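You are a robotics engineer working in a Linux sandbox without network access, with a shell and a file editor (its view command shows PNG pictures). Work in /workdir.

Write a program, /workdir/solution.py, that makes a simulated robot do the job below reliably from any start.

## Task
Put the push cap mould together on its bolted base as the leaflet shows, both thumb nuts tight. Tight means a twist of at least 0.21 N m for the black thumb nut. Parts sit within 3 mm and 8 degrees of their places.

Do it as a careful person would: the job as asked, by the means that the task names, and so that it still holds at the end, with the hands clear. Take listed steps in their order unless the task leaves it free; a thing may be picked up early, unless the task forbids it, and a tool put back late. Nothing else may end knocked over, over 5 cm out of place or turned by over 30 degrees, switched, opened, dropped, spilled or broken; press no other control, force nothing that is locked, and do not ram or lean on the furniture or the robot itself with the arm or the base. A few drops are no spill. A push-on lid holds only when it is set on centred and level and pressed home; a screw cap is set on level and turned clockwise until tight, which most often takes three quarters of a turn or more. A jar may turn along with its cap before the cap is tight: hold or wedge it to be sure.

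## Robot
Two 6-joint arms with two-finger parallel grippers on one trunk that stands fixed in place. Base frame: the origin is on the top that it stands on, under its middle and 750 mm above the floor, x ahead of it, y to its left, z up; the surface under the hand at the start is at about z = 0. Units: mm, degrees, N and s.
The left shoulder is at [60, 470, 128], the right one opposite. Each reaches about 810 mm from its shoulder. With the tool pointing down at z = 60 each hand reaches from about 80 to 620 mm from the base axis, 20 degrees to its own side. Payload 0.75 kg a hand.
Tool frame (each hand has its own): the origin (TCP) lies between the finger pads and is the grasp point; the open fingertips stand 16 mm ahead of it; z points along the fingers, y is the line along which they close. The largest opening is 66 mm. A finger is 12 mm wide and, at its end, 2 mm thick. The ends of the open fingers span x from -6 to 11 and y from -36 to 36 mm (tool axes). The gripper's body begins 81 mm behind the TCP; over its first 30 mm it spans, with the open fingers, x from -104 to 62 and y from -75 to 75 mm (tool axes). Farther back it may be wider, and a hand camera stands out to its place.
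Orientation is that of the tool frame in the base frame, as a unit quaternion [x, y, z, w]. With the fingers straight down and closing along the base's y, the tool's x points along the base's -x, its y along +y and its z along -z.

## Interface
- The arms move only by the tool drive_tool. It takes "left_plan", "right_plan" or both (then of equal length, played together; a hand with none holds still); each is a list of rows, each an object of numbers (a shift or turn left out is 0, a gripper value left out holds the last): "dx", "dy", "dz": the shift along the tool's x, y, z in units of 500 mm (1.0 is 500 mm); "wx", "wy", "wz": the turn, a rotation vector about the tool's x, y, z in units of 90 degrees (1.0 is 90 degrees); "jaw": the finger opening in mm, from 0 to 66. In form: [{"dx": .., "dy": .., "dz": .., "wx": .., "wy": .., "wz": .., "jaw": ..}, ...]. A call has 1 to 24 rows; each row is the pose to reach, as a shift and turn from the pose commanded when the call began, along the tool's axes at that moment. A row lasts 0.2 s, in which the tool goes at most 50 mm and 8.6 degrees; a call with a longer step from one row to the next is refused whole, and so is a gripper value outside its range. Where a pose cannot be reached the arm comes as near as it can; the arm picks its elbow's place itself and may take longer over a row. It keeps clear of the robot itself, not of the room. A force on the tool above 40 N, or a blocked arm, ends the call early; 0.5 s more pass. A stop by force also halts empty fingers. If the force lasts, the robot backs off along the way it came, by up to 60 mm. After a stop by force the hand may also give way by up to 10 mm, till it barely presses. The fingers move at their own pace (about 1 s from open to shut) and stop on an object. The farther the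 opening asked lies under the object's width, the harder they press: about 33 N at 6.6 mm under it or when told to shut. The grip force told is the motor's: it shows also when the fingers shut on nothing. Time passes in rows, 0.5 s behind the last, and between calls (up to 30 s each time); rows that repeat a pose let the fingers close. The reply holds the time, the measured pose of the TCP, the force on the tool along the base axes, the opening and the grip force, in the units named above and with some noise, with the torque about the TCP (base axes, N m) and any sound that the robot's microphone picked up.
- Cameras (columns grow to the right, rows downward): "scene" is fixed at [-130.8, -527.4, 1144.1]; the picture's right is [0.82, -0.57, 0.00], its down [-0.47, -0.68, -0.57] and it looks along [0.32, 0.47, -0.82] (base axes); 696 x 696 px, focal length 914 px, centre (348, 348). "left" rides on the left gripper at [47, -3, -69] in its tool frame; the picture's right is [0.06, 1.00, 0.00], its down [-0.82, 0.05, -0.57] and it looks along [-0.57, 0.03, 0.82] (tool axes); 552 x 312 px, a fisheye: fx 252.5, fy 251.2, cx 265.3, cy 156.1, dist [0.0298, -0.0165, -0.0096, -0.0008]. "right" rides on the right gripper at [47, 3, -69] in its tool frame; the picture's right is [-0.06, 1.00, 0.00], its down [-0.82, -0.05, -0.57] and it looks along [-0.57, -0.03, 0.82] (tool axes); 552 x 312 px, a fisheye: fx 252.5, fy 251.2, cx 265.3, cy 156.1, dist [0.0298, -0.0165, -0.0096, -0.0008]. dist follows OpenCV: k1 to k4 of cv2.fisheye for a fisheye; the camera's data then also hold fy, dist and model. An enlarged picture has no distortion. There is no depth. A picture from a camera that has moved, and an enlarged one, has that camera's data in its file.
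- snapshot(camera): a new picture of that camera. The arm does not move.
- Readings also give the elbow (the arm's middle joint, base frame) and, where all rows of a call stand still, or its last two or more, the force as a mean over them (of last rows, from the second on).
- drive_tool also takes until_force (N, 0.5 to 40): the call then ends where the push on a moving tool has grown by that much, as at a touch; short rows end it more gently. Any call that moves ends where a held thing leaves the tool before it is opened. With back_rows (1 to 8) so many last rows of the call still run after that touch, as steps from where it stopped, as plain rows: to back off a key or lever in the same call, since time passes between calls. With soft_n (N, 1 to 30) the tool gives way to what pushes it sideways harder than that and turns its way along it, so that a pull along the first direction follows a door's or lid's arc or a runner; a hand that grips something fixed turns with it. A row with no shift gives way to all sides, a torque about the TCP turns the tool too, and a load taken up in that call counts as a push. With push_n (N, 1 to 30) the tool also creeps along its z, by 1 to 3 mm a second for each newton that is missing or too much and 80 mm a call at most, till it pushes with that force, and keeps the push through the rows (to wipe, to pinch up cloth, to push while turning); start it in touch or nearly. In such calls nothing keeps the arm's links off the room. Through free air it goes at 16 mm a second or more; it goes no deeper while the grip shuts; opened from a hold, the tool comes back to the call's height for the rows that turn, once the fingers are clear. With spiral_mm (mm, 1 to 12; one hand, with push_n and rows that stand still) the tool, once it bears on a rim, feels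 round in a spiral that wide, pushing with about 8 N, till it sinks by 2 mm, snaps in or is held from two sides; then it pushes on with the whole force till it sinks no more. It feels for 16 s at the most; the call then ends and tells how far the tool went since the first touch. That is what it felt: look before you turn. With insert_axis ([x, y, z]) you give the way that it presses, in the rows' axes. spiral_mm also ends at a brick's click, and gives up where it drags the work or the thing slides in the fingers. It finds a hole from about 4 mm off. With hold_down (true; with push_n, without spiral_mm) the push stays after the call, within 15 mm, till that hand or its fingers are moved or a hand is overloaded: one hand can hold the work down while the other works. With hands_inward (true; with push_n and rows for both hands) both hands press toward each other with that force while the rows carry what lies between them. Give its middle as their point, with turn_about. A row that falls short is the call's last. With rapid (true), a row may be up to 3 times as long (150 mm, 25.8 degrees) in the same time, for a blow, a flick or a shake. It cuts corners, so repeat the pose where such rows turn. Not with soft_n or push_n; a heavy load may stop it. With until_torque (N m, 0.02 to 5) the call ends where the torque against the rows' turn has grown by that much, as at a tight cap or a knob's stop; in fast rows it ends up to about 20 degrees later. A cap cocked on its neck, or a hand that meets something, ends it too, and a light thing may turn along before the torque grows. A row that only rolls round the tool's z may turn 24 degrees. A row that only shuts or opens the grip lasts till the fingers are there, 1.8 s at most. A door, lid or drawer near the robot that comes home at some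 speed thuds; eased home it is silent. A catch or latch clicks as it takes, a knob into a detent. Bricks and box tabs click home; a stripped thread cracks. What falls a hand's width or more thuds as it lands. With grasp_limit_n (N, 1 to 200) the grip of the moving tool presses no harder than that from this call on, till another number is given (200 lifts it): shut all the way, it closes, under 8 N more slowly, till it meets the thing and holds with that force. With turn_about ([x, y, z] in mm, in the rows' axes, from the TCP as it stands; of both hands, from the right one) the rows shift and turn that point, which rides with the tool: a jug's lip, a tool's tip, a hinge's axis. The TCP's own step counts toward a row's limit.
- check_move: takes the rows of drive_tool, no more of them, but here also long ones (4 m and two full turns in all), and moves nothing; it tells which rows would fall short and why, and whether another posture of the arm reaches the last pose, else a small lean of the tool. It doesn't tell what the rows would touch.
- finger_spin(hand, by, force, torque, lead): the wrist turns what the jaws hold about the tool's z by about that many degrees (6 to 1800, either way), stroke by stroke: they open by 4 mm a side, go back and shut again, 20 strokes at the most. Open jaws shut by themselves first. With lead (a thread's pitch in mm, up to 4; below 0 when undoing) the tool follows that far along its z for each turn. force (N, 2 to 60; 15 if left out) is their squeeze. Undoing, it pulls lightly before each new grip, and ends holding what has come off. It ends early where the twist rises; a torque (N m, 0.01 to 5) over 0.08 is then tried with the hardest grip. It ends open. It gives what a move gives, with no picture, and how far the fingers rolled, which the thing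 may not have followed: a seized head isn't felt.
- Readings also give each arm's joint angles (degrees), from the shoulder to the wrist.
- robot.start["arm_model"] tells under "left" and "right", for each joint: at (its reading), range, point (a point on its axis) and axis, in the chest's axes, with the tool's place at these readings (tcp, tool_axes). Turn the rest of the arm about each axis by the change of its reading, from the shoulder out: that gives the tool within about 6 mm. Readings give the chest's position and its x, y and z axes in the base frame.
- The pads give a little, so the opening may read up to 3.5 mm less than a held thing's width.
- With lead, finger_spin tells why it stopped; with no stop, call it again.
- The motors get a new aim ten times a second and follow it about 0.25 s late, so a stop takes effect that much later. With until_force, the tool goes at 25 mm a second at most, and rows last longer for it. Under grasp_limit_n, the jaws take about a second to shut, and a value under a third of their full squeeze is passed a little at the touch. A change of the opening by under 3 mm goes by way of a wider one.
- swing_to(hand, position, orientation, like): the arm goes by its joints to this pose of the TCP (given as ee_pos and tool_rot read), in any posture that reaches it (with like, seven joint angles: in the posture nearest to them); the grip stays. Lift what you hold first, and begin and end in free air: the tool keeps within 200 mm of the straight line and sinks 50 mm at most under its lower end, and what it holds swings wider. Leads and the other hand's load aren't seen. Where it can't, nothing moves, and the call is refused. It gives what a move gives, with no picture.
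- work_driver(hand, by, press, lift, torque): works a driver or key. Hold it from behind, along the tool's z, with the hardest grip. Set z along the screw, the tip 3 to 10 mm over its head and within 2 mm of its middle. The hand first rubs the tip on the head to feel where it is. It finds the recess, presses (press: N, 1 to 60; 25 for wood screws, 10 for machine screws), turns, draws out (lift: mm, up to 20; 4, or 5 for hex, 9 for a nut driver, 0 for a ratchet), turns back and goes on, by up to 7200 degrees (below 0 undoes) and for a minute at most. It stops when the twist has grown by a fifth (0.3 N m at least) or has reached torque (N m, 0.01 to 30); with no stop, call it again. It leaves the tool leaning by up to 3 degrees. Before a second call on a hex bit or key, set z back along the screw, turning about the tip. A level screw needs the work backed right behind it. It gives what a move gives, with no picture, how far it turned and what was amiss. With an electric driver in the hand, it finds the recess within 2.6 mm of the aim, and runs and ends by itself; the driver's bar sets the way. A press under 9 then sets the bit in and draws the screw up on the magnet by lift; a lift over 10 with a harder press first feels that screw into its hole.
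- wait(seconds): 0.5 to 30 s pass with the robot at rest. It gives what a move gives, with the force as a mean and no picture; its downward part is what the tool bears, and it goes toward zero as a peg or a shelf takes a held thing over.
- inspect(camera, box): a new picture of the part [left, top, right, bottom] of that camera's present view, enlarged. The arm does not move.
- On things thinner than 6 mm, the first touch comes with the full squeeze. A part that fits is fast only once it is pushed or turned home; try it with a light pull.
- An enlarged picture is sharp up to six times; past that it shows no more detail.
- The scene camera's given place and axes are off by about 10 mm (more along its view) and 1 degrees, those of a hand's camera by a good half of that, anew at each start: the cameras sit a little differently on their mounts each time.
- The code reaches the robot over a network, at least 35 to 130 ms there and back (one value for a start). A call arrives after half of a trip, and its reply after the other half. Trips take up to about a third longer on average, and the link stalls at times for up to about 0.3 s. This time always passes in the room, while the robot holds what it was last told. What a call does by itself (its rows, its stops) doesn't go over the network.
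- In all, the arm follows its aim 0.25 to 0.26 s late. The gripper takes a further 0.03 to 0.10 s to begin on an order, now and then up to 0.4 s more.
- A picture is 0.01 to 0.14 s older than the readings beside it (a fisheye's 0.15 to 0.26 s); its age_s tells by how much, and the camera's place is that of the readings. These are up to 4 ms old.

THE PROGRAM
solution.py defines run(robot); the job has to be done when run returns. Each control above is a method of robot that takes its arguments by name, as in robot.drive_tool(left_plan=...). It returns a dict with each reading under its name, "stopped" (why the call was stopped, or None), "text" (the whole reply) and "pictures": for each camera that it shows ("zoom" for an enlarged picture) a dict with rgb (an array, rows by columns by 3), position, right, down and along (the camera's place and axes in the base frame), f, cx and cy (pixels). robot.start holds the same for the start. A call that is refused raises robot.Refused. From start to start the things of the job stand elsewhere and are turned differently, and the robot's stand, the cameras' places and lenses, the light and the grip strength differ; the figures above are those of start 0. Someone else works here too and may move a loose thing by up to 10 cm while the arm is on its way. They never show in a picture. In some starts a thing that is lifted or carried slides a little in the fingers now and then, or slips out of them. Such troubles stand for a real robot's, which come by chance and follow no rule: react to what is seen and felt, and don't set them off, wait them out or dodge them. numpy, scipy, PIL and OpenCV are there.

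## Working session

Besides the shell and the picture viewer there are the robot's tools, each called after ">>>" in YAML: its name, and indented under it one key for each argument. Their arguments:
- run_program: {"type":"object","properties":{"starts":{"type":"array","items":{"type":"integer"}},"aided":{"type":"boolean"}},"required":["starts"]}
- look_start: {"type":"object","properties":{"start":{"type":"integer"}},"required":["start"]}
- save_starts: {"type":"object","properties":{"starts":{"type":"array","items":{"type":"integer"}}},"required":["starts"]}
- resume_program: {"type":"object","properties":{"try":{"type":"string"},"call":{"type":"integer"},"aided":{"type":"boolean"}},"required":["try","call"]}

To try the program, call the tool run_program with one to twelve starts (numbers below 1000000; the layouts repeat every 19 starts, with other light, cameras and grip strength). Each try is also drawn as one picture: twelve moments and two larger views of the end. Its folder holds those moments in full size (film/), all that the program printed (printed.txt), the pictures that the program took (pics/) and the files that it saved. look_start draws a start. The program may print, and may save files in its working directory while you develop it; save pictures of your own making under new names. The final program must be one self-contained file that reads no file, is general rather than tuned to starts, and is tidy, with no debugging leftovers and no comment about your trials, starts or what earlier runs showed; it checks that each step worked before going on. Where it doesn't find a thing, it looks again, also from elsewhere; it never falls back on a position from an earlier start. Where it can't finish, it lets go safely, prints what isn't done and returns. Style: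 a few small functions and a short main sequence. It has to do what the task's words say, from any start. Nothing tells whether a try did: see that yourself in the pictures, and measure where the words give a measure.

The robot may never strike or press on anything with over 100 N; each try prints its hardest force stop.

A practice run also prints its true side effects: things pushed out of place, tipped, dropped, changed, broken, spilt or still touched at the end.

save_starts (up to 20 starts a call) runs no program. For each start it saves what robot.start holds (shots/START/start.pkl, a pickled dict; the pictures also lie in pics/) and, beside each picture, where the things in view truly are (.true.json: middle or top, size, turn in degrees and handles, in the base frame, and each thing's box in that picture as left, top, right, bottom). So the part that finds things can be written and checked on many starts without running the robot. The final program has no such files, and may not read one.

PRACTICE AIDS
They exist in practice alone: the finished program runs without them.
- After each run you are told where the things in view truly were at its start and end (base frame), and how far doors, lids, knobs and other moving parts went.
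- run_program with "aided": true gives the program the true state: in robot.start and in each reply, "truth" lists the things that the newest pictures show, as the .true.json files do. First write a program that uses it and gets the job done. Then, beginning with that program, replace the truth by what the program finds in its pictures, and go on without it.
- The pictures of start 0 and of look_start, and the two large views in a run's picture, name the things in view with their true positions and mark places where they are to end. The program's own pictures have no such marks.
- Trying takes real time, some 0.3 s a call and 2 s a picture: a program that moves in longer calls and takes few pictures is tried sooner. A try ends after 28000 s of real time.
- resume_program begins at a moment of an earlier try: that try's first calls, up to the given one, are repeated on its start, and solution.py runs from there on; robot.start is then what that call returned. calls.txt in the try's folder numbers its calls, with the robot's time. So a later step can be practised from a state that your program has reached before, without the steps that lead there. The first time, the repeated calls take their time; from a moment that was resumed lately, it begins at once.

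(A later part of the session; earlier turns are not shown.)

```bash
cd /workdir; cat src/e_bench.py src/f_scout.py
```

```text
# ---------------------------------------------------------------- what lies on the table

CELL, CORNER, CELLS = 2.5, np.array([-240., -760.]), (416, 608)
LEAFLET_SLOPE = 2.
ROBOT = Shape([box(-240, x, -20, 20, 0, z) for x, z in ((19, 125), (10, 160), (0, 220), (-20, 600))],
              [(0, 0, r, 0, z, r) for r, z in ((45, 50), (40, 62), (29, 100))]
              + [(60, y, r, 0, z, r) for y in (-470, 470) for r, z in ((105, 18), (68, 170))])


@dataclass(eq=False)
class Thing:
    kind: Kind
    T: np.ndarray
    score: float = 1

    def lies_in(self, other):
        if self.kind is PIN:
            return other.kind is PIN and norm(gap(self.T, other.T)[:2]) < 15
        foot = apply(inv(other.T) @ self.T, self.kind.face * (1, 1, 0))
        return other.kind.shape.hides(foot, np.array([0, 0, 1e4]), 4).mean() > .3


def corners_of(shape, T):
    return apply(T, np.vstack(shape.hulls()))


def cells(points):
    return ((points[..., :2] - CORNER) / CELL).round().clip(0, np.subtract(CELLS, 1)).astype("i4")


def widened(grid, by):
    size = 2 * round(by / CELL) + 1
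    return cv2.dilate(grid.astype("f4"), cv2.getStructuringElement(cv2.MORPH_ELLIPSE, (size, size)))


def is_green(colours):
    red, green, blue = np.moveaxis(colours, -1, 0)
    return (green > 1.05 * red + 2) & (green > .95 * blue)


class Bench:
    """The things found so far, and a map of where the table was seen bare, covered, or covered by the leaflet."""

    def __init__(self):
        self.base, self.mould, self.things, self.mistakes = None, BASE.shape, [], []
        self.wanted = {RACK: 1} | {kind: len(kind.seats) for kind in STEPS}
        self.ground = np.dstack([np.moveaxis(np.indices(CELLS), 0, 2) * CELL + CORNER, np.zeros(CELLS)])
        self.bare, self.covered, self.bright = np.zeros((3, *CELLS), bool)

    def standing(self, but=None):
        return [(self.mould, self.base)] + [(t.kind.shape, t.T) for t in self.things if t is not but]

    def stock(self, kind):
        return [thing for thing in self.things if thing.kind is kind]

    def missing(self):
        return [kind for kind, count in self.wanted.items() if len(self.stock(kind)) < count]

    def appraise(self, view, kind, guess):
        others = self.standing()
        T = view.fit(kind.shape, guess, (3, 3, 1.5, .4, .4, 3), others, (5, 3))[0]
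        doubts = sum(wrong.kind is kind and norm(gap(T, wrong.T)[:2]) < 12 for wrong in self.mistakes)
        return Thing(kind, upright(*T[:2, 3], guess[2, 3], yaw_of(T)), view.likeness(kind, T, others) - .12 * doubts)

    def adopt(self, candidates, least):
        """Fills the gaps in the stock with the likeliest of these, where nothing else stands."""
        for new in sorted(candidates, key=lambda thing: -thing.score):
            if new.score > least and new.kind in self.missing() and not any(map(new.lies_in, self.things)):
                self.things.append(new)

    def take_stock(self, views):
        kinds = [kind for kind in self.missing() if kind is not PIN]
        guesses = [(view, *guess) for view in views for guess in self.unexplained(view).search(kinds)]
        self.adopt(itertools.starmap(self.appraise, guesses), .4)
        holes = [rack.T @ upright(x, 0, 4) for rack in self.stock(RACK) for x, *_ in RACK.shape.rims]
        self.adopt([self.appraise(view, PIN, hole) for view in views for hole in holes], .22)
        for view in views:
            self.chart(view)

    def unexplained(self, view):
        """The view without the things that are known."""
        for shape, T in self.standing():
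            if view.sees(corners_of(shape, T)).any():
                view = view.without(shape, T)
        return view

    def chart(self, view):
        colours, seen = view.colours(self.ground), self.unexplained(view).sees(self.ground)
        self.bare |= seen & is_green(colours)
        self.covered |= seen & (self.ground[..., 0] > 130)
        self.bright |= seen & (colours.min(2) > 150)

    def skyline(self, but=None):
        """Returns a function that tells how badly points come too near to anything but that thing."""
        heights = np.zeros(CELLS, "f4")
        solids = [apply(T, c) for shape, T in self.standing(but) + [(ROBOT, pose())] for c in shape.hulls()]
        for corners in sorted(solids, key=lambda c: c[:, 2].max()):
            cv2.fillConvexPoly(heights, cv2.convexHull(cells(corners)[:, ::-1].copy()), corners[:, 2].max())
        covered = widened(widened(self.bare | ~self.covered, 8) == 0, 8) > 0
        paper = cv2.morphologyEx(widened(self.bright, 15) * covered, cv2.MORPH_OPEN, np.ones((3, 90)))
        heights = np.maximum(heights, (LEAFLET_SLOPE * CELL * np.cumsum(widened(paper, 5), 0)).clip(0, 290))
        layers = [(widened(heights, margin), cost) for margin, cost in ((2.5, 20), (5, 2), (10, .5))]
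        unknown = widened(covered & (heights == 0) & (widened(paper, 20) == 0), 5)

        def crowding(points):
            at, z = tuple(cells(points).T), points[:, 2].clip(0) + 1.5
            return (sum(cost * np.tanh((layer[at] - z).max().clip(0) / 6) for layer, cost in layers)
                    + 3 * (unknown[at] * (1 - z / 200).clip(0) ** 2).max())
        return crowding


# ---------------------------------------------------------------- getting about and finding things

CLEAR = 138.  # what travels at this height passes over the posts
VIEWPOINTS = ((140, -15), (280, 0), (420, 8), (420, 33), (420, 58), (420, 85),
              (280, 120), (280, 85), (140, 100), (140, 42), (280, 42))  # radius and bearing from a shoulder


class Scout:
    def __init__(self, robot):
        self.robot, self.bench = robot, Bench()
        self.arms = [Arm(robot, side) for side in ("left", "right")]
        self.busy, self.rounds = None, itertools.cycle(((0, 270), (14, 220), (-12, 245)))

    def body(self, arm):
        """Points on the hand and on what it holds."""
        points = hand_points(round(arm.opening))
        if arm.held:
            points = np.vstack([points, apply(arm.held.T, arm.held.kind.shape.outline((0, 0, 0), 5)[0])])
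        return points

    def aloft(self, arm, T):
        return arm.drawn_in(raised(T, max(0, CLEAR - apply(T, self.body(arm))[:, 2].min())))

    def travel(self, arm, goal, jaw=None):
        """Up, across and down to the goal, with the other arm out of the way."""
        if self.busy not in (None, arm):
            self.park(self.busy)
        self.busy = arm
        start, end, body = self.aloft(arm, arm.tool), self.aloft(arm, goal), self.body(arm)
        crowding = self.bench.skyline() if self.bench.base is not None else lambda points: 0
        routes = [[arm.joints(T) for T in (start, arm.drawn_in(start, radius), arm.drawn_in(end, radius), end)]
                  for radius in (600, 450, 380, 310, 240)]
        across = min(routes, key=lambda route: round(max(crowding(apply(arm.place(joints), body))
                                                         for joints in np.linspace(*route[1:3], 20)), 1))
        arm.follow(arm.straight(arm.tool, start) + across + arm.straight(end, goal), jaw=jaw)

    def outpost(self, arm, radius, bearing, height=270):
        return upright(*arm.shoulder[:2], height, -arm.sign * bearing) @ upright(radius, 0) @ pointing()

    def park(self, arm):
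        self.travel(arm, self.outpost(arm, 250, 5))
        self.busy = None

    def look(self, arm, points, margin=.05):
        return arm.look(points, margin).without(fingers(arm.opening), arm.tool)

    def find_camera(self, arm):
        """Measures from the open fingers where the camera sits on the hand."""
        for bearing in (5, 35, 60):
            self.travel(arm, self.outpost(arm, 250, bearing), 66.)
            shape = fingers(66)
            view = arm.look(apply(arm.tool, box(-25, 8, -56, 56, -5, 16)), 0).moved(arm.mount)
            guesses = [view.slide(shape, pose(arm.mount[:3, 2] * depth), 22) for depth in range(-21, 22, 3)]
            fits = [view.fit(shape, pose(apply(T, (3, 0, 10)) - (3, 0, 10)), (5, 5, 5, .4, .4, .4), (), (20, 10, 5))
                    for T in guesses]
            T, share, _ = max(fits, key=lambda fit: fit[1])
            if share > .55:
                arm.mount = inv(T) @ arm.mount
                return
        raise Setback(f"the {arm.side} camera does not show the fingers")

    def glance(self, arm, tool):
        """A wide picture of the table from this pose."""
        self.travel(arm, tool, 66.)
        return self.look(arm, apply(arm.tool, [(47, -180, 270), (47, 180, 270), (-200, 0, 270)]), 0)

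    def find_base(self, views):
        found = []
        for view in views:
            for _, T in view.search([BASE]):
                T = view.fit(BASE.shape, T, (10, 10, 10, 3, 3, 3), reaches=(20, 10, 5, 3))[0]
                found.append(Thing(BASE, T, view.proof(BASE.shape, T)))
        best = max(found, key=lambda thing: thing.score, default=None)
        if not best or best.score < .5:
            raise Setback("the base was not found")
        return upright(*best.T[:2, 3], 0, yaw_of(best.T))

    def sight_base(self, arm, base):
        """Sees the base from four sides: the joint readings, and the base as seen from the tool."""
        bearing, sightings = arm.joints(base @ pointing())[0], []
        for x, y, height, roll in ((-120, 0, 175, -80), (0, -110, 215, 0), (0, 110, 215, 0), (0, 0, 175, 80)):
            tool = upright(*base[:2, 3], 0, bearing) @ upright(x, y, height, roll) @ pointing()
            self.travel(arm, arm.drawn_in(tool, 490))
            view = self.look(arm, corners_of(BASE.shape, base), .12)
            guesses = [view.slide(BASE.shape, base @ upright(0, 0, 0, yaw), 70) for yaw in (-6, -2, 2, 6)]
            T, share, _ = max((view.fit(BASE.shape, T, (10, 10, 10, 3, 3, 3), reaches=(20, 12, 8, 5, 3, 3))
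                               for T in guesses), key=lambda fit: fit[1])
            if share > .55:
                sightings.append((arm, arm.read, inv(arm.tool) @ T))
        if len(sightings) < 3:
            raise Setback(f"the {arm.side} camera does not show the base")
        return sightings

    def calibrate(self, base):
        """Finds the joint offsets, and the place of the base, with which all sightings agree."""
        sightings = [s for arm in self.arms[::-1] for s in self.sight_base(arm, base)]

        def misfit(x):
            self.arms[0].offsets, self.arms[1].offsets = x[:6], x[6:12]
            self.bench.base = base @ upright(x[12], x[13], 0, x[14])
            gaps = [gap(arm.place(read + arm.offsets) @ seen, self.bench.base) for arm, read, seen in sightings]
            return np.r_[x[:12] / 2.5, np.ravel(np.divide(gaps, (.7, .7, .7, .3, .3, .15)))]
        if misfit(least_squares(misfit, np.zeros(15), loss="soft_l1", f_scale=2).x).std() > 1.7:
            raise Setback("the sightings of the base disagree")
        for arm in self.arms:
            arm.usual_offsets = arm.offsets

    def survey(self):
        """Measures the cameras and the arms, and finds the base and the parts."""
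        views, (turn, height) = [], next(self.rounds)
        self.park(self.arms[1])
        for arm in self.arms:
            self.find_camera(arm)
            views += [self.glance(arm, self.outpost(arm, r, bearing + turn, height)) for r, bearing in VIEWPOINTS]
        self.calibrate(self.find_base(views))
        self.bench.take_stock([v.moved(v.arm.place(v.read + v.arm.offsets) @ v.arm.mount) for v in views])
        self.search(self.bench.base, 2 * len(VIEWPOINTS))
        return True

    def search(self, near, count):
        """Looks for what is missing from so many fresh viewpoints, the nearest to that pose first."""
        turn, height = next(self.rounds)
        posts = [(arm, self.outpost(arm, r, bearing + turn, height)) for arm in self.arms for r, bearing in VIEWPOINTS]
        for arm, tool in sorted(posts, key=lambda post: norm(gap(post[1] @ upright(-50, 0), near)[:2]))[:count]:
            if self.bench.missing():
                self.bench.take_stock([self.glance(arm, tool)])
```

```bash
cd /workdir; cat devwrap.py x1.py x2.py dry.py sm.sh pl.sh lg.sh; cat tools.py; cat ed.py
```

```text
# ================= dev only
import pickle, time as _time, traceback, os
np.set_printoptions(precision=2, suppress=True, linewidth=220)
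_LOG=None; _T0=_time.time()
def log(*a):
    global _LOG
    if _LOG is None: _LOG=open('log.txt','w')
    print(*a,file=_LOG,flush=True)
class Proxy:
    def __init__(s,robot):
        s._r=robot; s.start=robot.start; s.Refused=robot.Refused; s.n=0; s.calls=[]; s.truth=_things(robot.start.get('truth')); s.truth0=s.truth; s.last=robot.start; Proxy.it=s
    def __getattr__(s,name):
        if name.startswith('_'): raise AttributeError(name)
        def call(**kw):
            s.n+=1
            r=getattr(s._r,name)(**kw)
            e={k:v for k,v in r.items() if k!='pictures'}
            if name=='inspect':
                s.truth=_things(r.get('truth')); p=r['pictures']['zoom']
                e['pic']=dict(p,rgb=cv2.imencode('.jpg',p['rgb'],[cv2.IMWRITE_JPEG_QUALITY,97,cv2.IMWRITE_JPEG_SAMPLING_FACTOR,cv2.IMWRITE_JPEG_SAMPLING_FACTOR_444])[1])
            elif name!='check_move':
                s.last=r
                extra=[l for l in r['text'].split('\n') if not l.startswith(('left_','right_','chest','time_s','left joints allow','right joints allow'))]
                extra=[l for l in extra if 'joints allow' not in l and l.strip()]
                if extra: log('  #%d %s TEXT'%(s.n,name),' '.join(extra)[:500])
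            s.calls.append((name,kw,e)); return r
        return call
    def __reduce__(s): return (int,(0,))
def _things(T): return T['things'] if isinstance(T,dict) else (T or [])
def wrap(cls,name,after=None,before=None):
    f=getattr(cls,name,None)
    if f is None: return
    def g(*a,**k):
        if before: before(*a,**k)
        r=f(*a,**k)
        if after: after(r,*a,**k)
        return r
    setattr(cls,name,g)
def _follow(r,arm,route,pace=45,**k):
    L=Proxy.it.last; log('  #%d t%.0f %s p%d'%(Proxy.it.n,L['time_s'],arm.side[0],pace),(arm.tool@arm.held.T if arm.held else arm.tool)[:3,3].round(1),'err',gap(arm.tool,arm.place(route[-1])).round(1),'F',L[arm.side+'_contact_force'],'o',arm.opening)
wrap(Arm,'follow',_follow)
wrap(Arm,'jaws',lambda r,arm,o,**k:log('  #%d jaws'%Proxy.it.n,o,'->',arm.opening,Proxy.it.last[arm.side+'_grip_force'],arm.tool[:3,3].round(1)))
def _look(v,arm,*a,**k):
    v.n=Proxy.it.n; near=[t for t in Proxy.it.truth if norm(np.array(t['centre'])-arm.tool[:3,3])<(45 if arm.held else 100)]
    log('  #%d look f%.0f'%(v.n,v.f),*['| %s %s y%s t%s'%(t['name'][:12],t['centre'],t['yaw'],t['tilt']) for t in near if not arm.held or t['name']==arm.held.kind.name][:3])
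wrap(Arm,'look',_look)
_FITS=[]; _QUIET=[0]
def _fit(r,v,shape,guess,spread,others=(),*a,**k):
    if _QUIET[0]: return
    log('    fit %.2f'%r[1],r[0][:3,3].round(1),'d',gap(r[0],guess)); _FITS.append((v.n,v.edges(shape,r[0],others)[1:],r[1]))
wrap(View,'fit',_fit)
def quiet(cls,name):
    f=getattr(cls,name,None)
    def g(*a,**k):
        _QUIET[0]+=1
        try: return f(*a,**k)
        finally: _QUIET[0]-=1
    if f: setattr(cls,name,g)
wrap(Arm,'correct',lambda r,a,seen,true,*x:log('    mould',gap(seen,true),'doff',a.offsets-a.usual_offsets))
for _n in('measure_hold','locate_mould','find_camera','find_base','sight_base'): quiet(Fitter,_n)
quiet(Bench,'take_stock')
wrap(Bench,'take_stock',lambda r,b,v:log('STOCK',len(v),[k.name for k in b.missing()],*['%s %s %.2f;'%(t.kind.name[-9:],t.T[:2,3].round(),t.score) for t in b.things[-(20 if len(v)>1 else 1):]]))
wrap(Fitter,'sight_base',lambda r,*a:log('sightings',len(r)))
wrap(Fitter,'calibrate',lambda r,f,*a:log('CAL',*[(a.offsets,a.mount[:3,3]) for a in f.arms],f.bench.base[:2,3],yaw_of(f.bench.base)))
wrap(Arm,'creep',lambda r,a,goal,*x,**k:log('  crept',-a.miss(goal)[:3],gap(a.tool,goal)[3:]))
wrap(Arm,'rock',lambda r,a,x:log('  #%d rock'%Proxy.it.n,x,apply(a.tool,a.held.T[:3,3]).round(1)))
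_H=[0]
wrap(Fitter,'measure_hold',lambda v,f,a:(log('    hold %.2f'%v.moved(a.mount).proof(a.held.kind.shape,a.held.T),gap(a.held.T@inv(_H[0])@pose((3,0,10)),pose((3,0,10)))),_FITS.append((v.n,v.moved(a.mount).edges(a.held.kind.shape,a.held.T)[1:],0))),lambda f,a:_H.__setitem__(0,a.held.T))
wrap(Fitter,'lower',lambda r,f,a,goal,h:log('  lower',round(h,1),r,apply(a.tool,a.held.T[:3,3])-apply(goal,a.held.T[:3,3])-(0,0,h),gap(a.tool,goal)[3:]))
wrap(Arm,'roll',lambda r,a,by,*x,**k:log('  #%d roll %.1f -> %.2f'%(Proxy.it.n,by,r),a.tool[:3,3].round(1),a.opening,Proxy.it.last[a.side+'_grip_force']))
wrap(Fitter,'confirm',lambda r,*a:log('  CONFIRM',r))
_CASES=[]; _IDX=[0]
def case(tag,f,a,kind,**k): _CASES.append(dict(tag=tag,n=Proxy.it.n,tool=a.tool,mount=a.mount,opening=a.opening,base=f.bench.base,idx=_IDX[0],kind=kind and kind.name,**k))
wrap(Fitter,'measure_hold',lambda v,f,a:case('hold',f,a,a.held.kind,before=_H[0],T=a.held.T))
wrap(Fitter,'confirm',lambda r,f,a,kind,seat:case('confirm',f,a,kind,T=seat))
wrap(Fitter,'inspect_thing',lambda r,f,a,t:case('close',f,a,t.kind,T=t.T))
wrap(Bench,'chart',lambda r,b,v:_CASES.append(dict(tag='survey',n=v.n,tool=v.T@inv(v.arm.mount),mount=v.arm.mount,opening=66,base=b.base,idx=_IDX[0])))
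def _st(s): return '%s c%.1f lean%.0f'%(s.arm.side,s.cost,np.degrees(np.arcsin(s.grip[2,0])))
wrap(Fitter,'plan',lambda r,f,t,seat,*a:log('PLAN',t.kind.name,t.T[:3,3].round(),_st(r[0]),r[1] and _st(r[1])))
def _check(f,kind,x,*a):
    _IDX[0]=ORDER.index((kind,x))
    log('PART',kind.name,x,'call',Proxy.it.n,'real %.0f cpu %.0f'%(_time.time()-_T0,_time.process_time()),*[a.slack for a in f.arms]); os.makedirs('ck',exist_ok=True)
    b=f.bench; pickle.dump(dict(arms=[dict({k:v for k,v in vars(a).items() if k not in('robot','friction','lens','held')},lens=dict(a.lens,rgb=np.zeros((312,552,0)))) for a in f.arms],busy=f.busy and f.busy.side,base=b.base,things=[(t.kind.name,t.T,t.score) for t in b.things],maps=np.packbits([b.bare,b.covered,b.bright]),next=(kind.name,x)),open('ck/%d.pkl'%Proxy.it.n,'wb'))
wrap(Fitter,'fit_part',before=_check)
KINDS={k.name:k for k in (*STEPS,RACK)}
ORDER=[(k,x) for k in STEPS for x in k.seats]
def restore(robot,path):
    d=pickle.load(open(path,'rb')); f=Fitter.__new__(Fitter); f.robot=robot; f.mishaps=[]; f.rounds=itertools.cycle(((0,270),(14,220),(-12,245))); f.bench=b=Bench(); f.arms=[]
    for e in d['arms']:
        a=Arm.__new__(Arm); a.__dict__.update(e); a.robot=robot; a.held=None; f.arms.append(a)
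    f.busy={a.side:a for a in f.arms}.get(d['busy']); b.base=d['base']; b.things=[Thing(KINDS[n],T,s) for n,T,s in d['things']]
    b.bare,b.covered,b.bright=np.unpackbits(d['maps']).reshape(3,*CELLS).astype(bool)
    i=[(k.name,x) for k,x in ORDER].index(d['next'])
    for k,x in ORDER[:i]: b.mould=b.mould.joined(k.shape,x,0,k.level); b.wanted[k]-=1
    return f,i
def truth_stock(f,views):
    T=list(Proxy.it.truth0)
    for name,kw,e in Proxy.it.calls:
        for t in _things(e.get('truth')):
            if not any(norm(np.subtract(t['centre'],u['centre']))<5 for u in T): T.append(t)
    f.bench.things=[Thing(KINDS[t['name']],upright(*t['centre'][:2],t['foot_top_z'][0],0 if KINDS[t['name']].round else t['yaw'])) for t in T if t['name'] in KINDS]
    p=min((t.T for t in f.bench.things if t.kind is PIN),key=lambda T:T[1,3]); f.bench.things.append(Thing(RACK,upright(*p[:2,3],0,90)))
    log('stock',len(f.bench.things))
_print=print
def print(*a,**k):
    if 'file' in k: return _print(*a,**k)
    log('PRINT',*a); _print(*[str(x)[:110] for x in a])
def guarded(main):
    def run(robot):
        P=Proxy(robot)
        try: main(P)
        except Exception as e: log(traceback.format_exc()); print('ERR',repr(e)[:200])
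        finally:
            pickle.dump(dict(calls=P.calls,fits=_FITS,cases=_CASES,start=dict(robot.start,pictures={k:dict(p,rgb=np.zeros((*p['rgb'].shape[:2],0))) for k,p in robot.start.get('pictures',{}).items()})),open('log.pkl','wb'))
            log('END real %.0f cpu %.0f'%(_time.time()-_T0,_time.process_time()))
    return run
def _setback(s,*a): Exception.__init__(s,*a); log('SETBACK #%d part %d'%(Proxy.it.n,_IDX[0]+1),*a)
Setback.__init__=_setback
wrap(Fitter,'tighten',lambda r,f,a,fr:log('  TWIST %.2f friction %.2f'%(r,fr)))
wrap(View,'likeness',lambda r,*a:_QUIET[0] or log('    like %.2f'%r))
run=guarded(run)
@guarded
def run(robot):
    f=Fitter(robot); f.persist(f.survey)
    for k,x in ORDER[:1]: f.fit_part(k,x)
    f.persist(f.withdraw)
import sys,os,json,glob
for f in sorted(glob.glob('/workdir/src/*.py'))+['/workdir/devwrap.py']: exec(compile(open(f).read(),f,'exec'))
print=_print
os.makedirs('/tmp/dry',exist_ok=True); os.chdir('/tmp/dry')
def layout(s):
    T={}
    for f in glob.glob(f'/workdir/shots/{s}/pics/*.true.json'):
        for t in _things(json.load(open(f))): T[tuple(t['centre'])]=t
    return list(T.values())
OFF={4:(-100,0),5:(-50,0),9:(-150,-50),11:(0,50),13:(0,50),16:(-50,-50),18:(0,-100)}
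class Fake:
    class Refused(Exception): pass
    def __init__(s,n):
        s.start=pickle.load(open(f'/workdir/shots/{n}/start.pkl','rb')); s.start['truth']=layout(n); s.r={k:v for k,v in s.start.items() if k!='pictures'}; s.r['text']=''
        s.a={h:Arm(s,h) for h in('left','right')}
    def drive_tool(s,**kw):
        for h,a in s.a.items():
            if h+'_plan' not in kw: continue
            A=a.aim; assert len(kw[h+'_plan'])<=24
            for row in kw[h+'_plan']:
                x=np.array([row[k] for k in("dx","dy","dz","wx","wy","wz")]); T=A@pose(x[:3]*500,x[3:]*90); g=gap(T,a.aim)
                assert norm(g[:3])<50 and norm(g[3:])<8.6,g
                a.aim=T; q=a.joints(T)
                if norm(a.wrist(T))>600 or abs(q[5])>174 or q[4]>126: print('LIMIT',q,norm(a.wrist(T)))
                c=q-a.lead(q)*1.2; a.read=np.clip(a.read,c-a.slack*1.2,c+a.slack*1.2); s.r['time_s']+=.2
                if 'jaw' in row: s.r[h+'_opening']=row['jaw'] or Fake.width-2
            T=a.place(a.read); s.r[h+'_ee_pos']=(T[:3,3]+np.random.randn(3)*.1).round(1); s.r[h+'_tool_rot']=Rotation.from_matrix(T[:3,:3]).as_quat().round(3)
        s.r['time_s']+=.6; return dict(s.r)
    def check_move(s,**k): return dict(s.r,text="")
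    def inspect(s,camera,box):
        assert 0<=box[0]<box[2]<=552 and 0<=box[1]<box[3]<=312; log('box',box)
        return dict(pictures=dict(zoom=dict(rgb=np.zeros((20,20,3),'u1'),f=400,cx=10,cy=10)))
View.fit=lambda v,s,g,*a,**k:(g,1,np.eye(6)); View.slide=lambda v,s,T,*a:T; View.proof=lambda *a:1; View.agreement=lambda *a:np.ones(9)
wrap(Fitter,'pick',before=lambda f,t,s:setattr(Fake,'width',t.kind.width))
def _plan(r,f,t,*a): print(t.kind.name.split()[-1][:3],r[0].arm.side[0]+'%d'%round(np.degrees(np.arcsin(r[0].grip[2,0]))),'%.1f'%r[0].cost,'>'*bool(r[1]),end='; ')
wrap(Fitter,'plan',_plan)
if __name__=='__main__':
  for n in map(int,sys.argv[1:]):
    P=Proxy(Fake(n)); f=Fitter(P); o=np.array(OFF.get(n,(0,0))); b=f.bench; print('\nS',n,end=' ')
    f.park(f.arms[1]); [f.glance(a,f.outpost(a,r,q+t,h)) for a in f.arms for r,q in VIEWPOINTS for t,h in [next(f.rounds)]]; f.calibrate(upright(*(o+(305,50)),0,90))
    P.truth0=[t for t in P.truth0 if 'pin' not in t['name']]+[dict(name='ejector pin',centre=[480+o[0],y+o[1],39],foot_top_z=[4,73],yaw=0) for y in(-150,-200)]; P.calls=[]; truth_stock(f,[])
    g=b.ground[...,:2]-o; b.bright=b.covered=(g[...,0]>540)&(abs(g[...,1]-70)<210); b.bare=~b.bright&(g[...,0]>0)
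    Fitter.tighten=lambda *a:.4; b.wanted={k:len(b.stock(k)) for k in b.wanted}
    for k,x in ORDER:
        try:
            if any(t.kind is k for t in b.things): f.fit_part(k,x)
            else: b.mould=b.mould.joined(k.shape,x,0,k.level)
        except Defeat as e: print('DEFEAT',e)
    f.persist(f.withdraw)
    print('calls',P.n,'t',round(P.last['time_s']),'cpu',round(_time.process_time()))
#!/bin/sh
for r in runs/$1_*; do echo "== $r parts $(grep -c '^PART' $r/log.txt) conf $(grep -c 'CONFIRM True' $r/log.txt) rocks $(grep -c 'rock' $r/log.txt) lowerF $(grep -c 'lower.*False' $r/log.txt) twist $(grep TWIST $r/log.txt | awk '{printf $2" "}') $(grep END $r/log.txt)"; grep -E "SETBACK|Error" $r/log.txt | sed 's/; the comm.*//' | cut -c1-130 | head -${2:-3}; done
#!/bin/sh
# pl.sh RUN N [lines] : log of the Nth part
awk -v n=$2 '/^PART/{k++} k==n' runs/$1/log.txt | sed 's/  */ /g;s/ F \[.*//;s/\[ /[/g;s/ \]/]/g' | cut -c1-170 | head -${3:-60}
#!/bin/sh
# lg.sh RUN : short log
grep -E "CAL|PLAN|END|Setback|SETBACK|mould|crept|lower|fit 0.[0-3]|TEXT" runs/$1/log.txt | sed 's/  */ /g;s/array//g' | cut -c1-${2:-200}
from ana import *
import glob,time,json
for f in sorted(glob.glob('/workdir/src/*.py')): exec(compile(open(f).read(),f,'exec'))
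def draw(v,items,k=1,im=None):
    if im is None: im=cv2.resize(v.image,None,fx=k,fy=k,interpolation=cv2.INTER_CUBIC).clip(0,255).astype('u1')
    for S,T,*o in items:
        P,uv,n=v.edges(S,T,*o)
        if not len(uv): continue
        off,st=v.steps(uv,n,3); w=(st*np.exp(-.5*off**2)).sum(1)
        for u,x in zip(uv,w): cv2.circle(im,tuple(int(a) for a in (u+.5)*k),0 if k<1.5 else 1,(0,255,255) if x>.3 else (255,0,255),-1)
    return im
def readpose(r,h): return frame(r[h+'_ee_pos'],Rot.from_quat(r[h+'_tool_rot']))
def things(T): return T['things'] if isinstance(T,dict) else (T or [])
import os
KINDS={k.name:k for k in (*STEPS,RACK)}
ORDER=[(k,x) for k in STEPS for x in k.seats]
def mould_at(i):
    m=BASE.shape
    for k,x in ORDER[:i]: m=m.joined(k.shape,x,0,k.level)
    return m
def cases(run,tag):
    d=pickle.load(open(f'/workdir/runs/{run}/log.pkl','rb')); f=f'/workdir/data/cases/{run}.pkl'
    for c in pickle.load(open(f,'rb')) if os.path.exists(f) else d.get('cases',[]):
        if c['tag']==tag and c['n']<=len(d['calls']) and 'pic' in d['calls'][c['n']-1][2]:
            e=d['calls'][c['n']-1][2]; v=View(dict(e['pic'],rgb=cv2.imdecode(e['pic']['rgb'],1)),c['tool']@c['mount']); raw=v; v=v.without(fingers(c['opening']),c['tool'])
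            yield dict(c,view=v,raw=raw,truth=things(e.get('truth')),run=run,kind=KINDS.get(c.get('kind')),truth0=things(d['start'].get('truth')))
def runs(*pre): return sorted(r for r in os.listdir('/workdir/runs') if r.startswith(pre))
def sub(f,*pairs):
    f=f if f.startswith('/') else '/workdir/src/'+f; s=open(f).read()
    for a,b in zip(pairs[::2],pairs[1::2]):
        assert s.count(a)==1,(f,a,s.count(a)); s=s.replace(a,b)
    open(f,'w').write(s)
def redef(f,name,text):
    """replaces a function or method"""
    import ast
    f='/workdir/src/'+f; s=open(f).read(); L=s.split('\n')
    n=[x for x in ast.walk(ast.parse(s)) if isinstance(x,ast.FunctionDef) and x.name==name]; assert len(n)==1,(name,len(n))
    L[n[0].lineno-1:n[0].end_lineno+(not text)]=text.strip('\n').split('\n') if text else []
    open(f,'w').write('\n'.join(L))
```

```bash
cd /workdir; cat src/c_view.py
```

```text
# ---------------------------------------------------------------- pictures

def camera_pose(picture):
    return frame(picture["position"], Rotation.from_matrix(np.c_[picture["right"], picture["down"], picture["along"]]))


def sample(image, uv):
    flat = uv.reshape(-1, 2).astype("f4")
    grid = np.vstack([flat, np.zeros((1000 - len(flat) % 1000, 2), "f4")]).reshape(-1, 1000, 2)
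    values = cv2.remap(image, grid, None, cv2.INTER_LINEAR).reshape(-1, *image.shape[2:])
    return values[:len(flat)].reshape(uv.shape[:-1] + image.shape[2:])


def grain(image, blur, floor):
    """Edge directions as unit complex numbers of twice the angle; faint edges give shorter ones."""
    soft = cv2.GaussianBlur(np.log(image + 25), (0, 0), blur)
    slope = (cv2.Sobel(soft, -1, 1, 0, ksize=1) + 1j * cv2.Sobel(soft, -1, 0, 1, ksize=1)) / 2
    return (slope ** 2).sum(2) / ((abs(slope) ** 2).sum(2) + floor ** 2)


def match(spectrum, uv, normals):
    """For every shift (wrapping round) of these edge points, how well they agree with a grain's spectrum."""
    mark = np.zeros(spectrum.shape, "c8")
    col, row = np.round(uv).astype(int).T
    np.add.at(mark, (row % mark.shape[0], col % mark.shape[1]), (normals @ (1, 1j)) ** 2 / len(uv))
    return fft.ifft2(spectrum * fft.fft2(mark).conj()).real


class View:
    """An enlarged picture. T is the camera's pose, open marks the pixels that the hand does not cover."""

    def __init__(self, picture, T):
        self.T = T
        self.f, self.centre = picture["f"], np.array([picture["cx"], picture["cy"]]) - .5
        self.image = cv2.GaussianBlur(np.asarray(picture["rgb"], "f4"), (0, 0), .7)
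        self.grain = grain(self.image, 1.2, .03)
        self.open = np.pad(np.ones(np.subtract(self.image.shape[:2], 8), "f4"), 4)

    def moved(self, T):
        twin = copy.copy(self)
        twin.T, twin.open = T, self.open.copy()
        return twin

    @property
    def eye(self):
        return self.T[:3, 3]

    def project(self, points):
        p = (points - self.eye) @ self.T[:3, :3]
        return self.centre + self.f * p[..., :2] / np.maximum(p[..., 2:], 1)

    def ray(self, uv):
        return self.T[:3, :3] @ np.r_[(uv - self.centre) / self.f, 1]

    def landing(self, uv, z):
        ray = self.ray(uv)
        return self.eye + ray * (z - self.eye[2]) / ray[2]

    def without(self, shape, T, margin=4):
        """This view with a shape masked out."""
        twin = self.moved(self.T)
        for corners in shape.hulls():
            hull = cv2.convexHull(self.project(apply(T, corners)).astype("i4"))
            cv2.fillConvexPoly(twin.open, hull, 0)
            cv2.polylines(twin.open, [hull], True, 0, 2 * margin)
        return twin

    def sees(self, points, others=()):
        seen = sample(self.open, self.project(points)) > .99
        for shape, T in others:
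            seen &= ~shape.hides(apply(inv(T), points), apply(inv(T), self.eye))
        return seen

    def colours(self, points):
        return sample(self.image, self.project(points))

    def edges(self, shape, T, others=(), spacing=3):
        """The edge points that should show: their places, pixels and normals in the picture."""
        eye = apply(inv(T), self.eye)
        points, along = shape.outline(eye, spacing * norm(eye) / self.f)
        seen = ~shape.hides(points, eye) & self.sees(apply(T, points), others)
        points, ahead = apply(T, points[seen]), apply(T, (points + .01 * along)[seen])
        uv = self.project(points)
        normals = (self.project(ahead) - uv)[:, ::-1] * (1, -1)
        return points, uv, normals / norm(normals, axis=1, keepdims=True)

    def slide(self, shape, T, reach, others=()):
        """T moved across the line of sight, by up to reach mm, to where its edges agree best."""
        _, uv, normals = self.edges(shape, T, others)
        if len(uv) < 12:
            return T
        score = fft.fftshift(match(fft.fft2(np.pad(self.grain * self.open, (0, 88))), uv, normals))
        shifts = np.moveaxis(np.indices(score.shape)[::-1], 0, 2) - np.array(score.shape[::-1]) // 2
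        near = norm(shifts, axis=2) <= reach * self.f / norm(T[:3, 3] - self.eye)
        turn = swing(self.ray(uv.mean(0)), self.ray(uv.mean(0) + shifts[near][score[near].argmax()]))
        return pose(self.eye, turn) @ pose(-self.eye) @ T

    def steps(self, uv, normals, reach):
        """Colour steps along each normal: their offsets in pixels and their strengths (0 to 1)."""
        offsets = np.arange(-reach - 2, reach + 3.)
        profile = sample(self.image, uv[:, None] + offsets[:, None] * normals[:, None])
        size = norm(profile[:, 2:] - profile[:, :-2], axis=2)
        a, b, c = size[:, :-2], size[:, 1:-1], size[:, 2:]
        strength = ((b > a) & (b >= c)) * b ** 2 / (b ** 2 + (.12 * profile[:, 2:-2].mean(2) + 3) ** 2)
        return offsets[2:-2] + ((c - a) / np.maximum(4 * b - 2 * a - 2 * c, 1e-6)).clip(-.5, .5), strength

    def fit(self, shape, guess, spread, others=(), reaches=(10, 5, 3)):
        """The pose that lays the shape on the picture's edges, the share found, and its information matrix."""
        T, prior = guess, np.diag(1 / np.square(spread))
        for reach in reaches:
            points, uv, normals = self.edges(shape, T, others)
            if len(uv) < 12:
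                return guess, 0., np.zeros((6, 6))
            moved = [self.project(apply(nudged(T, d) @ inv(T), points)) for d in np.eye(6) / 100]
            J = 100 * ((moved - uv) * normals).sum(2).T
            offsets, strength = self.steps(uv, normals, reach)
            change, pull = np.zeros(6), prior @ gap(T, guess)
            for width in np.geomspace(reach / 2, max(.7, reach / 8), 8):
                vote = strength * np.exp(-.5 * ((offsets - (J @ change)[:, None]) / width) ** 2)
                support = vote.sum(1)
                weight = 1 / (support + .15) / (2 * width) ** 2
                information = (J.T * weight * support) @ J
                change = np.linalg.solve(information + prior, J.T @ (weight * (vote * offsets).sum(1)) - pull)
            T = nudged(T, change)
        return T, support.clip(0, 1).mean(), information

    def agreement(self, shape, T, others=()):
        """How well (up to 1) the picture bears out each edge point of a shape, in place and in direction."""
        _, uv, normals = self.edges(shape, T, others)
        if len(uv) < 6:
            return np.zeros(1)
        offsets, strength = self.steps(uv, normals, 3)
        support = (strength * np.exp(-.5 * (offsets / max(.8, .3 * self.f / norm(T[:3, 3] - self.eye))) ** 2)).sum(1)
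        col, row = np.round(uv).astype(int).T
        return support.clip(0, 1) * np.cos(np.angle(self.grain[row, col] / (normals @ (1, 1j)) ** 2))

    def proof(self, shape, T, others=()):
        return self.agreement(shape, T, others).mean()

    def likeness(self, kind, T, others=()):
        """How much (up to 1) this looks like a thing of that kind, by its edges and the tint of its top."""
        face = apply(T, kind.face)
        shown = face[self.sees(face, others)]
        if not len(shown):
            return 0.
        lit = np.outer(np.geomspace(.45, max(kind.colour) / 40, 30), kind.colour).clip(0, 255)
        tint = norm(np.log((lit + 10) / (np.median(self.colours(shown), 0) + 10)), axis=1).min()
        return self.proof(kind.shape, T, others) * min(1, .4 + len(shown) / len(face)) - 1.5 * max(0, tint - .15)

    def search(self, kinds, cell=1.6, size=384):
        """Rough poses of whatever looks like the top face of one of these kinds standing on the table."""
        above = self.moved(pose(self.eye, (180, 0, 0)))
        above.f, middle = self.eye[2] / cell, self.landing(np.divide(self.open.shape, 2), 0)
        above.centre = above.centre + size / 2 - above.project(middle)
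        rows, cols = (np.indices((size, size)) - size / 2) * cell
        source = self.project(middle + np.dstack([cols, -rows, 0 * rows]))
        shown = cv2.erode(sample(self.open, source), np.ones((5, 5)))
        spectrum = fft.fft2(grain(sample(self.image, source), .7, .04) * shown)
        for kind in kinds:
            points, along = kind.shape.outline((0, 0, 1e4), cell)
            face = abs(points[:, 2] - kind.height) < .01
            yaws, scores = range(0, 1 if kind.round else 180, 3), []
            for T in (upright(*middle[:2], 0, yaw) for yaw in yaws):
                uv = above.project(apply(T, points[face])) - above.project(apply(T, (0, 0, kind.height)))
                scores.append(match(spectrum, uv, (along[face] @ T[:2, :3].T)[:, ::-1]))
            best = np.max(scores, 0)
            peaks = np.argwhere((best == cv2.dilate(best, np.ones((13, 13)))) & (best > .3))
            for row, col in sorted(peaks, key=lambda peak: -best[tuple(peak)])[:14 if kind.round else 2]:
                x, y, _ = above.landing(np.array([col, row]), kind.height)
                yield kind, upright(x, y, 0, yaws[np.argmax([score[row, col] for score in scores])])
```

```bash
cd /workdir; ls runs | tail -8; ls runs/026_start12 runs/026_start12/ck; ./pl.sh 026_start12 1 40; ./pl.sh 026_start28 1 40
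```

```text
023_start18
023_start2
024_start0
024_start1
025_start18
026_start12
026_start15
026_start28
runs/026_start12:
calls.txt
ck
film
film.png
log.pkl
log.txt
pics
printed.txt
solution.py

runs/026_start12/ck:
69.pkl
PART black ejector plate 0 call 69 real 115 cpu 37 [0.27 0.45 0.36 0.02 0.09 0.21] [0.25 0.43 0.32 0.03 0.04 0.3]
PLAN black ejector plate [109. 323. 0.] left c0.7 lean20 left c0.6 lean6
 #82 t138 l p45 [95.2 293.4 85.2] err [-0.9 -1.7 0.8 -0.1 0.1 -0.3]
 #83 look f537 | black ejecto [108.0, 324.0, 6.0] y-115.0 t0
 fit 0.64 [108.9 321.9 1.4] d [-0.18 0.37 1.44 -0. 0.13 0.07]
 #84 t140 l p15 [105.8 317.9 35.1] err [-0.3 1.9 -0. 0.1 -0.3 0.2]
 #85 t142 l p15 [106.6 315.8 35.1] err [0.4 -0.1 -0. -0.3 -0.1 0.2]
 #86 t143 l p8 [105.7 316.1 21.9] err [-0.5 0.2 0.3 -0.1 0.3 -0.2]
 #87 t145 l p7 [105.6 316.2 19.8] err [-0.4 0.2 -0.2 0. 0.1 -0.1]
 crept [-0.57 0.27 0.17] [0.16 0.37 -0.36]
 #88 jaws 0 -> 55.8 32.6 [106.1 316.1 19.7]
 #89 t148 l p12 [109.7 322.8 28.9] err [0.6 1. -2.5 0.4 -0.1 0.]
 #122 t153 l p45 [182. 80.1 72.3] err [1.9 0.2 2.3 -0.3 -0.3 0.2]
 #123 look f428 | black ejecto [181.0, 81.0, 75.0] y-73.0 t37
 hold 0.82 [0.5 -0.09 3.01 -0.7 -36.98 0.27]
SETBACK #141 part 1 there is no room to set the black ejector plate down
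 #142 t160 l p10 [183.4 76.2 164.4] err [0.2 0.1 -4.2 1. 0.2 0.1]
SETBACK #164 part 1 there is no room to set the black ejector plate down
 #165 t162 l p10 [183.3 76. 169.3] err [-0. -0.2 1.4 -0.1 0.1 -0.]
SETBACK #187 part 1 there is no room to set the black ejector plate down
 #188 t164 l p10 [183.8 74.5 168.6] err [0.5 -1.3 -0.7 -0.5 -0.2 -0.]
SETBACK #210 part 1 there is no room to set the black ejector plate down
 #211 t167 l p10 [183.7 74.7 168.6] err [-0.1 0.2 -0. 0. 0. 0.]
SETBACK #233 part 1 there is no room to set the black ejector plate down
 #234 t169 l p10 [183.6 74.9 168.7] err [-0.1 0.2 0.1 0. 0. 0.]
SETBACK #256 part 1 there is no room to set the black ejector plate down
 #257 t171 l p10 [183.5 75. 168.7] err [-0.1 0.1 0. 0. 0. 0.]
SETBACK #279 part 1 there is no room to set the black ejector plate down
 #280 t173 l p10 [183.5 75.3 168.6] err [-0. 0.3 -0.1 -0. -0. 0.]
SETBACK #302 part 1 there is no room to set the black ejector plate down
 #303 t176 l p10 [183.4 75.4 168.7] err [-0.1 0.1 0.1 0. 0. -0.]
SETBACK #325 part 1 there is no room to set the black ejector plate down
 #326 t178 l p10 [183.4 75.5 168.8] err [-0. 0.1 0.1 -0. -0. -0.]
SETBACK #348 part 1 there is no room to set the black ejector plate down
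 #349 t180 l p10 [183.3 75.5 168.9] err [-0.1 0. 0.1 0. 0. -0.]
SETBACK #371 part 1 there is no room to set the black ejector plate down
 #372 t182 l p10 [183.3 75.6 169.] err [-0. 0.1 0.1 -0. -0. -0.]
SETBACK #394 part 1 there is no room to set the black ejector plate down
Traceback (most recent call last):
 File "solution.py", line 1383, in run
PART black ejector plate 0 call 69 real 116 cpu 36 [0.22 0.57 0.32 0.02 0.08 0.14] [0.17 0.45 0.39 0.02 0.02 0.16]
PLAN black ejector plate [205. 365. 0.] left c0.2 lean6 None
 #83 t137 l p45 [206.1 352.4 88.] err [0.4 -1.4 -0.7 0. 0.2 -0.]
 #84 look f543 | black ejecto [208.0, 360.0, 6.0] y92.0 t0
 fit 0.64 [206. 363.1 0.3] d [-0.15 -0.37 0.25 0.64 0.04 -0.37]
 #85 t139 l p15 [205.6 360. 34.6] err [-0.6 1.2 0.3 -0.2 0.1 0.2]
 #86 t141 l p8 [206.9 358.6 20.3] err [0.7 -0.2 -0.5 0.2 -0. 0.1]
 crept [0.69 -0.17 1.5] [0.24 -0.05 0.15]
 #87 jaws 0 -> 0.0 19.1 [206.3 359.1 19.8]
SETBACK #87 part 1 the fingers missed the black ejector plate
 #88 jaws 16.0 -> 15.8 0.1 [206.5 359. 19.7]
 #89 t148 l p10 [204.6 360.6 153.3] err [-2. 1.6 -0.7 0.3 0.1 0.]
PLAN black ejector plate [206. 363. 0.] left c0.8 lean6 None
 #103 t156 l p45 [206.9 374.1 91.1] err [1.3 0.4 2. -0.3 -0.2 -0.5]
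 #104 look f549
 fit 0.01 [215.6 363.2 -0.] d [-0.37 -1.06 -0.25 -0.01 0.01 0.26]
SETBACK #104 part 1 the black ejector plate is not where it was
 #105 jaws 66 -> 66.0 0.0 [206.8 374.1 91.1]
 #106 t160 l p10 [205.4 372.4 152.2] err [-1.4 -1.7 -2. 0.3 -0.2 0.1]
 #108 t165 l p45 [181. 400.7 246.4] err [-0.2 0.7 1.4 -0.1 0.1 -0.1]
 #109 look f460
STOCK 1 [] tor plate [107. 379.] 0.74;
PLAN black ejector plate [107. 379. 0.] left c22.7 lean12 right c0.5 lean6
 #112 t169 l p45 [108.7 358.3 87.1] err [-0.3 -1.2 -0.4 -0.2 0.1 -0.2]
 #113 look f543 | black ejecto [109.0, 375.0, 6.0] y95.0 t0
 fit 0.56 [107.9 377.4 1.] d [0.14 0.12 1.01 0.25 0.09 -0.52]
 #114 drive_tool TEXT left hand out of reach, approached as far as the arm can: row 2 (row 2: the arm would meet the robot's body; short by 9.0 mm and 0.0 degrees)
SETBACK #114 part 1 the left arm fell short
 #115 jaws 66 -> 66.0 0.0 [109.9 361.3 76.4]
 #116 t173 l p10 [109.7 364.4 151.9] err [-0.2 3.1 -2.1 0.4 -0.1 0.8]
PLAN black ejector plate [108. 377. 1.] left c22.6 lean6 None
 #119 drive_tool TEXT left hand out of reach, approached as far as the arm can: row 4 (row 4: the arm would meet the robot's body; short by 6.0 mm and 0.0 degrees)
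SETBACK #119 part 1 the left arm fell short
 #120 jaws 66 -> 66.0 0.0 [107.9 364.8 102.8]
 #121 t178 l p10 [108.9 366.3 152.8] err [1. 1.5 -1.4 0.4 0.1 0.5]
PLAN black ejector plate [108. 377. 1.] left c22.6 lean6 None
 #124 drive_tool TEXT left hand out of reach, approached as far as the arm can: row 3 (row 3: the arm would meet the robot's body; short by 3.0 mm and 0.0 degrees)
SETBACK #124 part 1 the left arm fell short
 #125 jaws 66 -> 66.0 0.0 [109.7 364.1 101.9]
 #126 t183 l p10 [108.6 367.4 152.5] err [-1.1 3.3 -1.7 0.4 0. 0.4]
```

```bash
cd /workdir; for r in runs/02[0-6]_*; do awk -v r=$r '/^PART/{p=$2" "$3" "$4} /^PLAN/{pl=$0; sub(/.*\]/,"",pl)} /hold /{s=$0; gsub(/[\[\]]/," ",s); n=split(s,a," "); m=0; for(i=3;i<=n;i++){v=a[i]<0?-a[i]:a[i]; if(v>m)m=v}; if(m>4) print r,p,pl,s}' $r/log.txt; done | sed 's/  */ /g;s/runs.//' | cut -c1-150 | head -60
```

```text
022_start10 ejector pin -27 hold 0.84 -5.39 0.08 -1.6 -0.08 -18.04 -0.04 
022_start10 ejector pin -27 hold 0.66 -3.61 -0.07 6.75 -0.61 -4.98 -0.47 
022_start10 ejector pin 27 hold 0.52 -1.38 -0.03 0.35 -0.04 -5.73 0.01 
022_start12 black ejector plate hold 0.81 0.42 0.03 1.85 1.38 -29.57 0.39 
022_start8 grey spacer 64 hold 0.26 -5.75 0.43 -1.66 -0.11 -25.67 -0.02 
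022_start8 grey spacer 64 hold 0.81 6.61 -0.39 -1.81 -0.01 24.56 -0. 
022_start8 grey spacer 64 hold 0.53 -5.45 0.04 -3.56 -0.46 -24.48 -0.1 
022_start8 grey spacer 64 hold 0.82 6.41 -0.05 1.22 0.31 23.92 0.08 
022_start9 ejector pin -27 hold 0.48 -2.22 -0.89 4.68 0.34 0.8 0. 
022_start9 ejector pin -27 hold 0.26 -3.04 -0.17 2.13 -0.15 -9.86 -0.01 
022_start9 ejector pin 27 hold 0.47 -0.25 0.2 4.25 -0.12 -1.26 0. 
023_start1 gold cavity plate left c0.7 lean-12 None hold 0.78 1.35 -1.05 8.67 0. -0.15 -0.15 
023_start1 gold cavity plate left c0.7 lean-12 None hold 0.73 1.61 0.02 6.63 -0.07 -1.19 -0.11 
023_start2 black thumb nut left c0.1 lean-0 None hold 0.81 0.07 6.1 -0.87 -0.37 -0.19 -0. 
026_start12 black ejector plate left c0.7 lean20 left c0.6 lean6 hold 0.82 0.5 -0.09 3.01 -0.7 -36.98 0.27 awk: fatal: cannot open file `runs/024_start0/log.txt' for reading: No such file or directory
awk: fatal: cannot open file `runs/024_start1/log.txt' for reading: No such file or directory
```

```bash
cd /workdir; cat ov.py | head -30; python3 ov.py 026_start28 2 500 109 113
```

```text
# ov.py RUN cols size call... : pictures of these calls with the fits drawn in
import sys,os
from ana import *
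d=pickle.load(open(f'runs/{sys.argv[1]}/log.pkl','rb')); ims=[]; size=int(sys.argv[3]); k=size/552
if os.path.exists('v/a.jpg'): os.remove('v/a.jpg')
for a in sys.argv[4:]:
    if '_' in a: d=pickle.load(open(f'runs/{a}/log.pkl','rb')); continue
    n=int(a); im=cv2.resize(cv2.imdecode(d['calls'][n-1][2]['pic']['rgb'],1),(size,size),interpolation=cv2.INTER_CUBIC if k>1 else cv2.INTER_AREA)
    for (m,(uv,nn),q),c in zip([f for f in d['fits'] if f[0]==n][-4:],((0,255,255),(255,0,255),(255,255,0),(255,128,0))):
        for u in uv: cv2.circle(im,tuple(int(x) for x in (u+.5)*k),0 if k<1.3 else 1,c,-1)
    cv2.putText(im,a,(5,18),0,.6,(255,255,0),1); ims.append(im)
show(tile(ims,int(sys.argv[2])))
```

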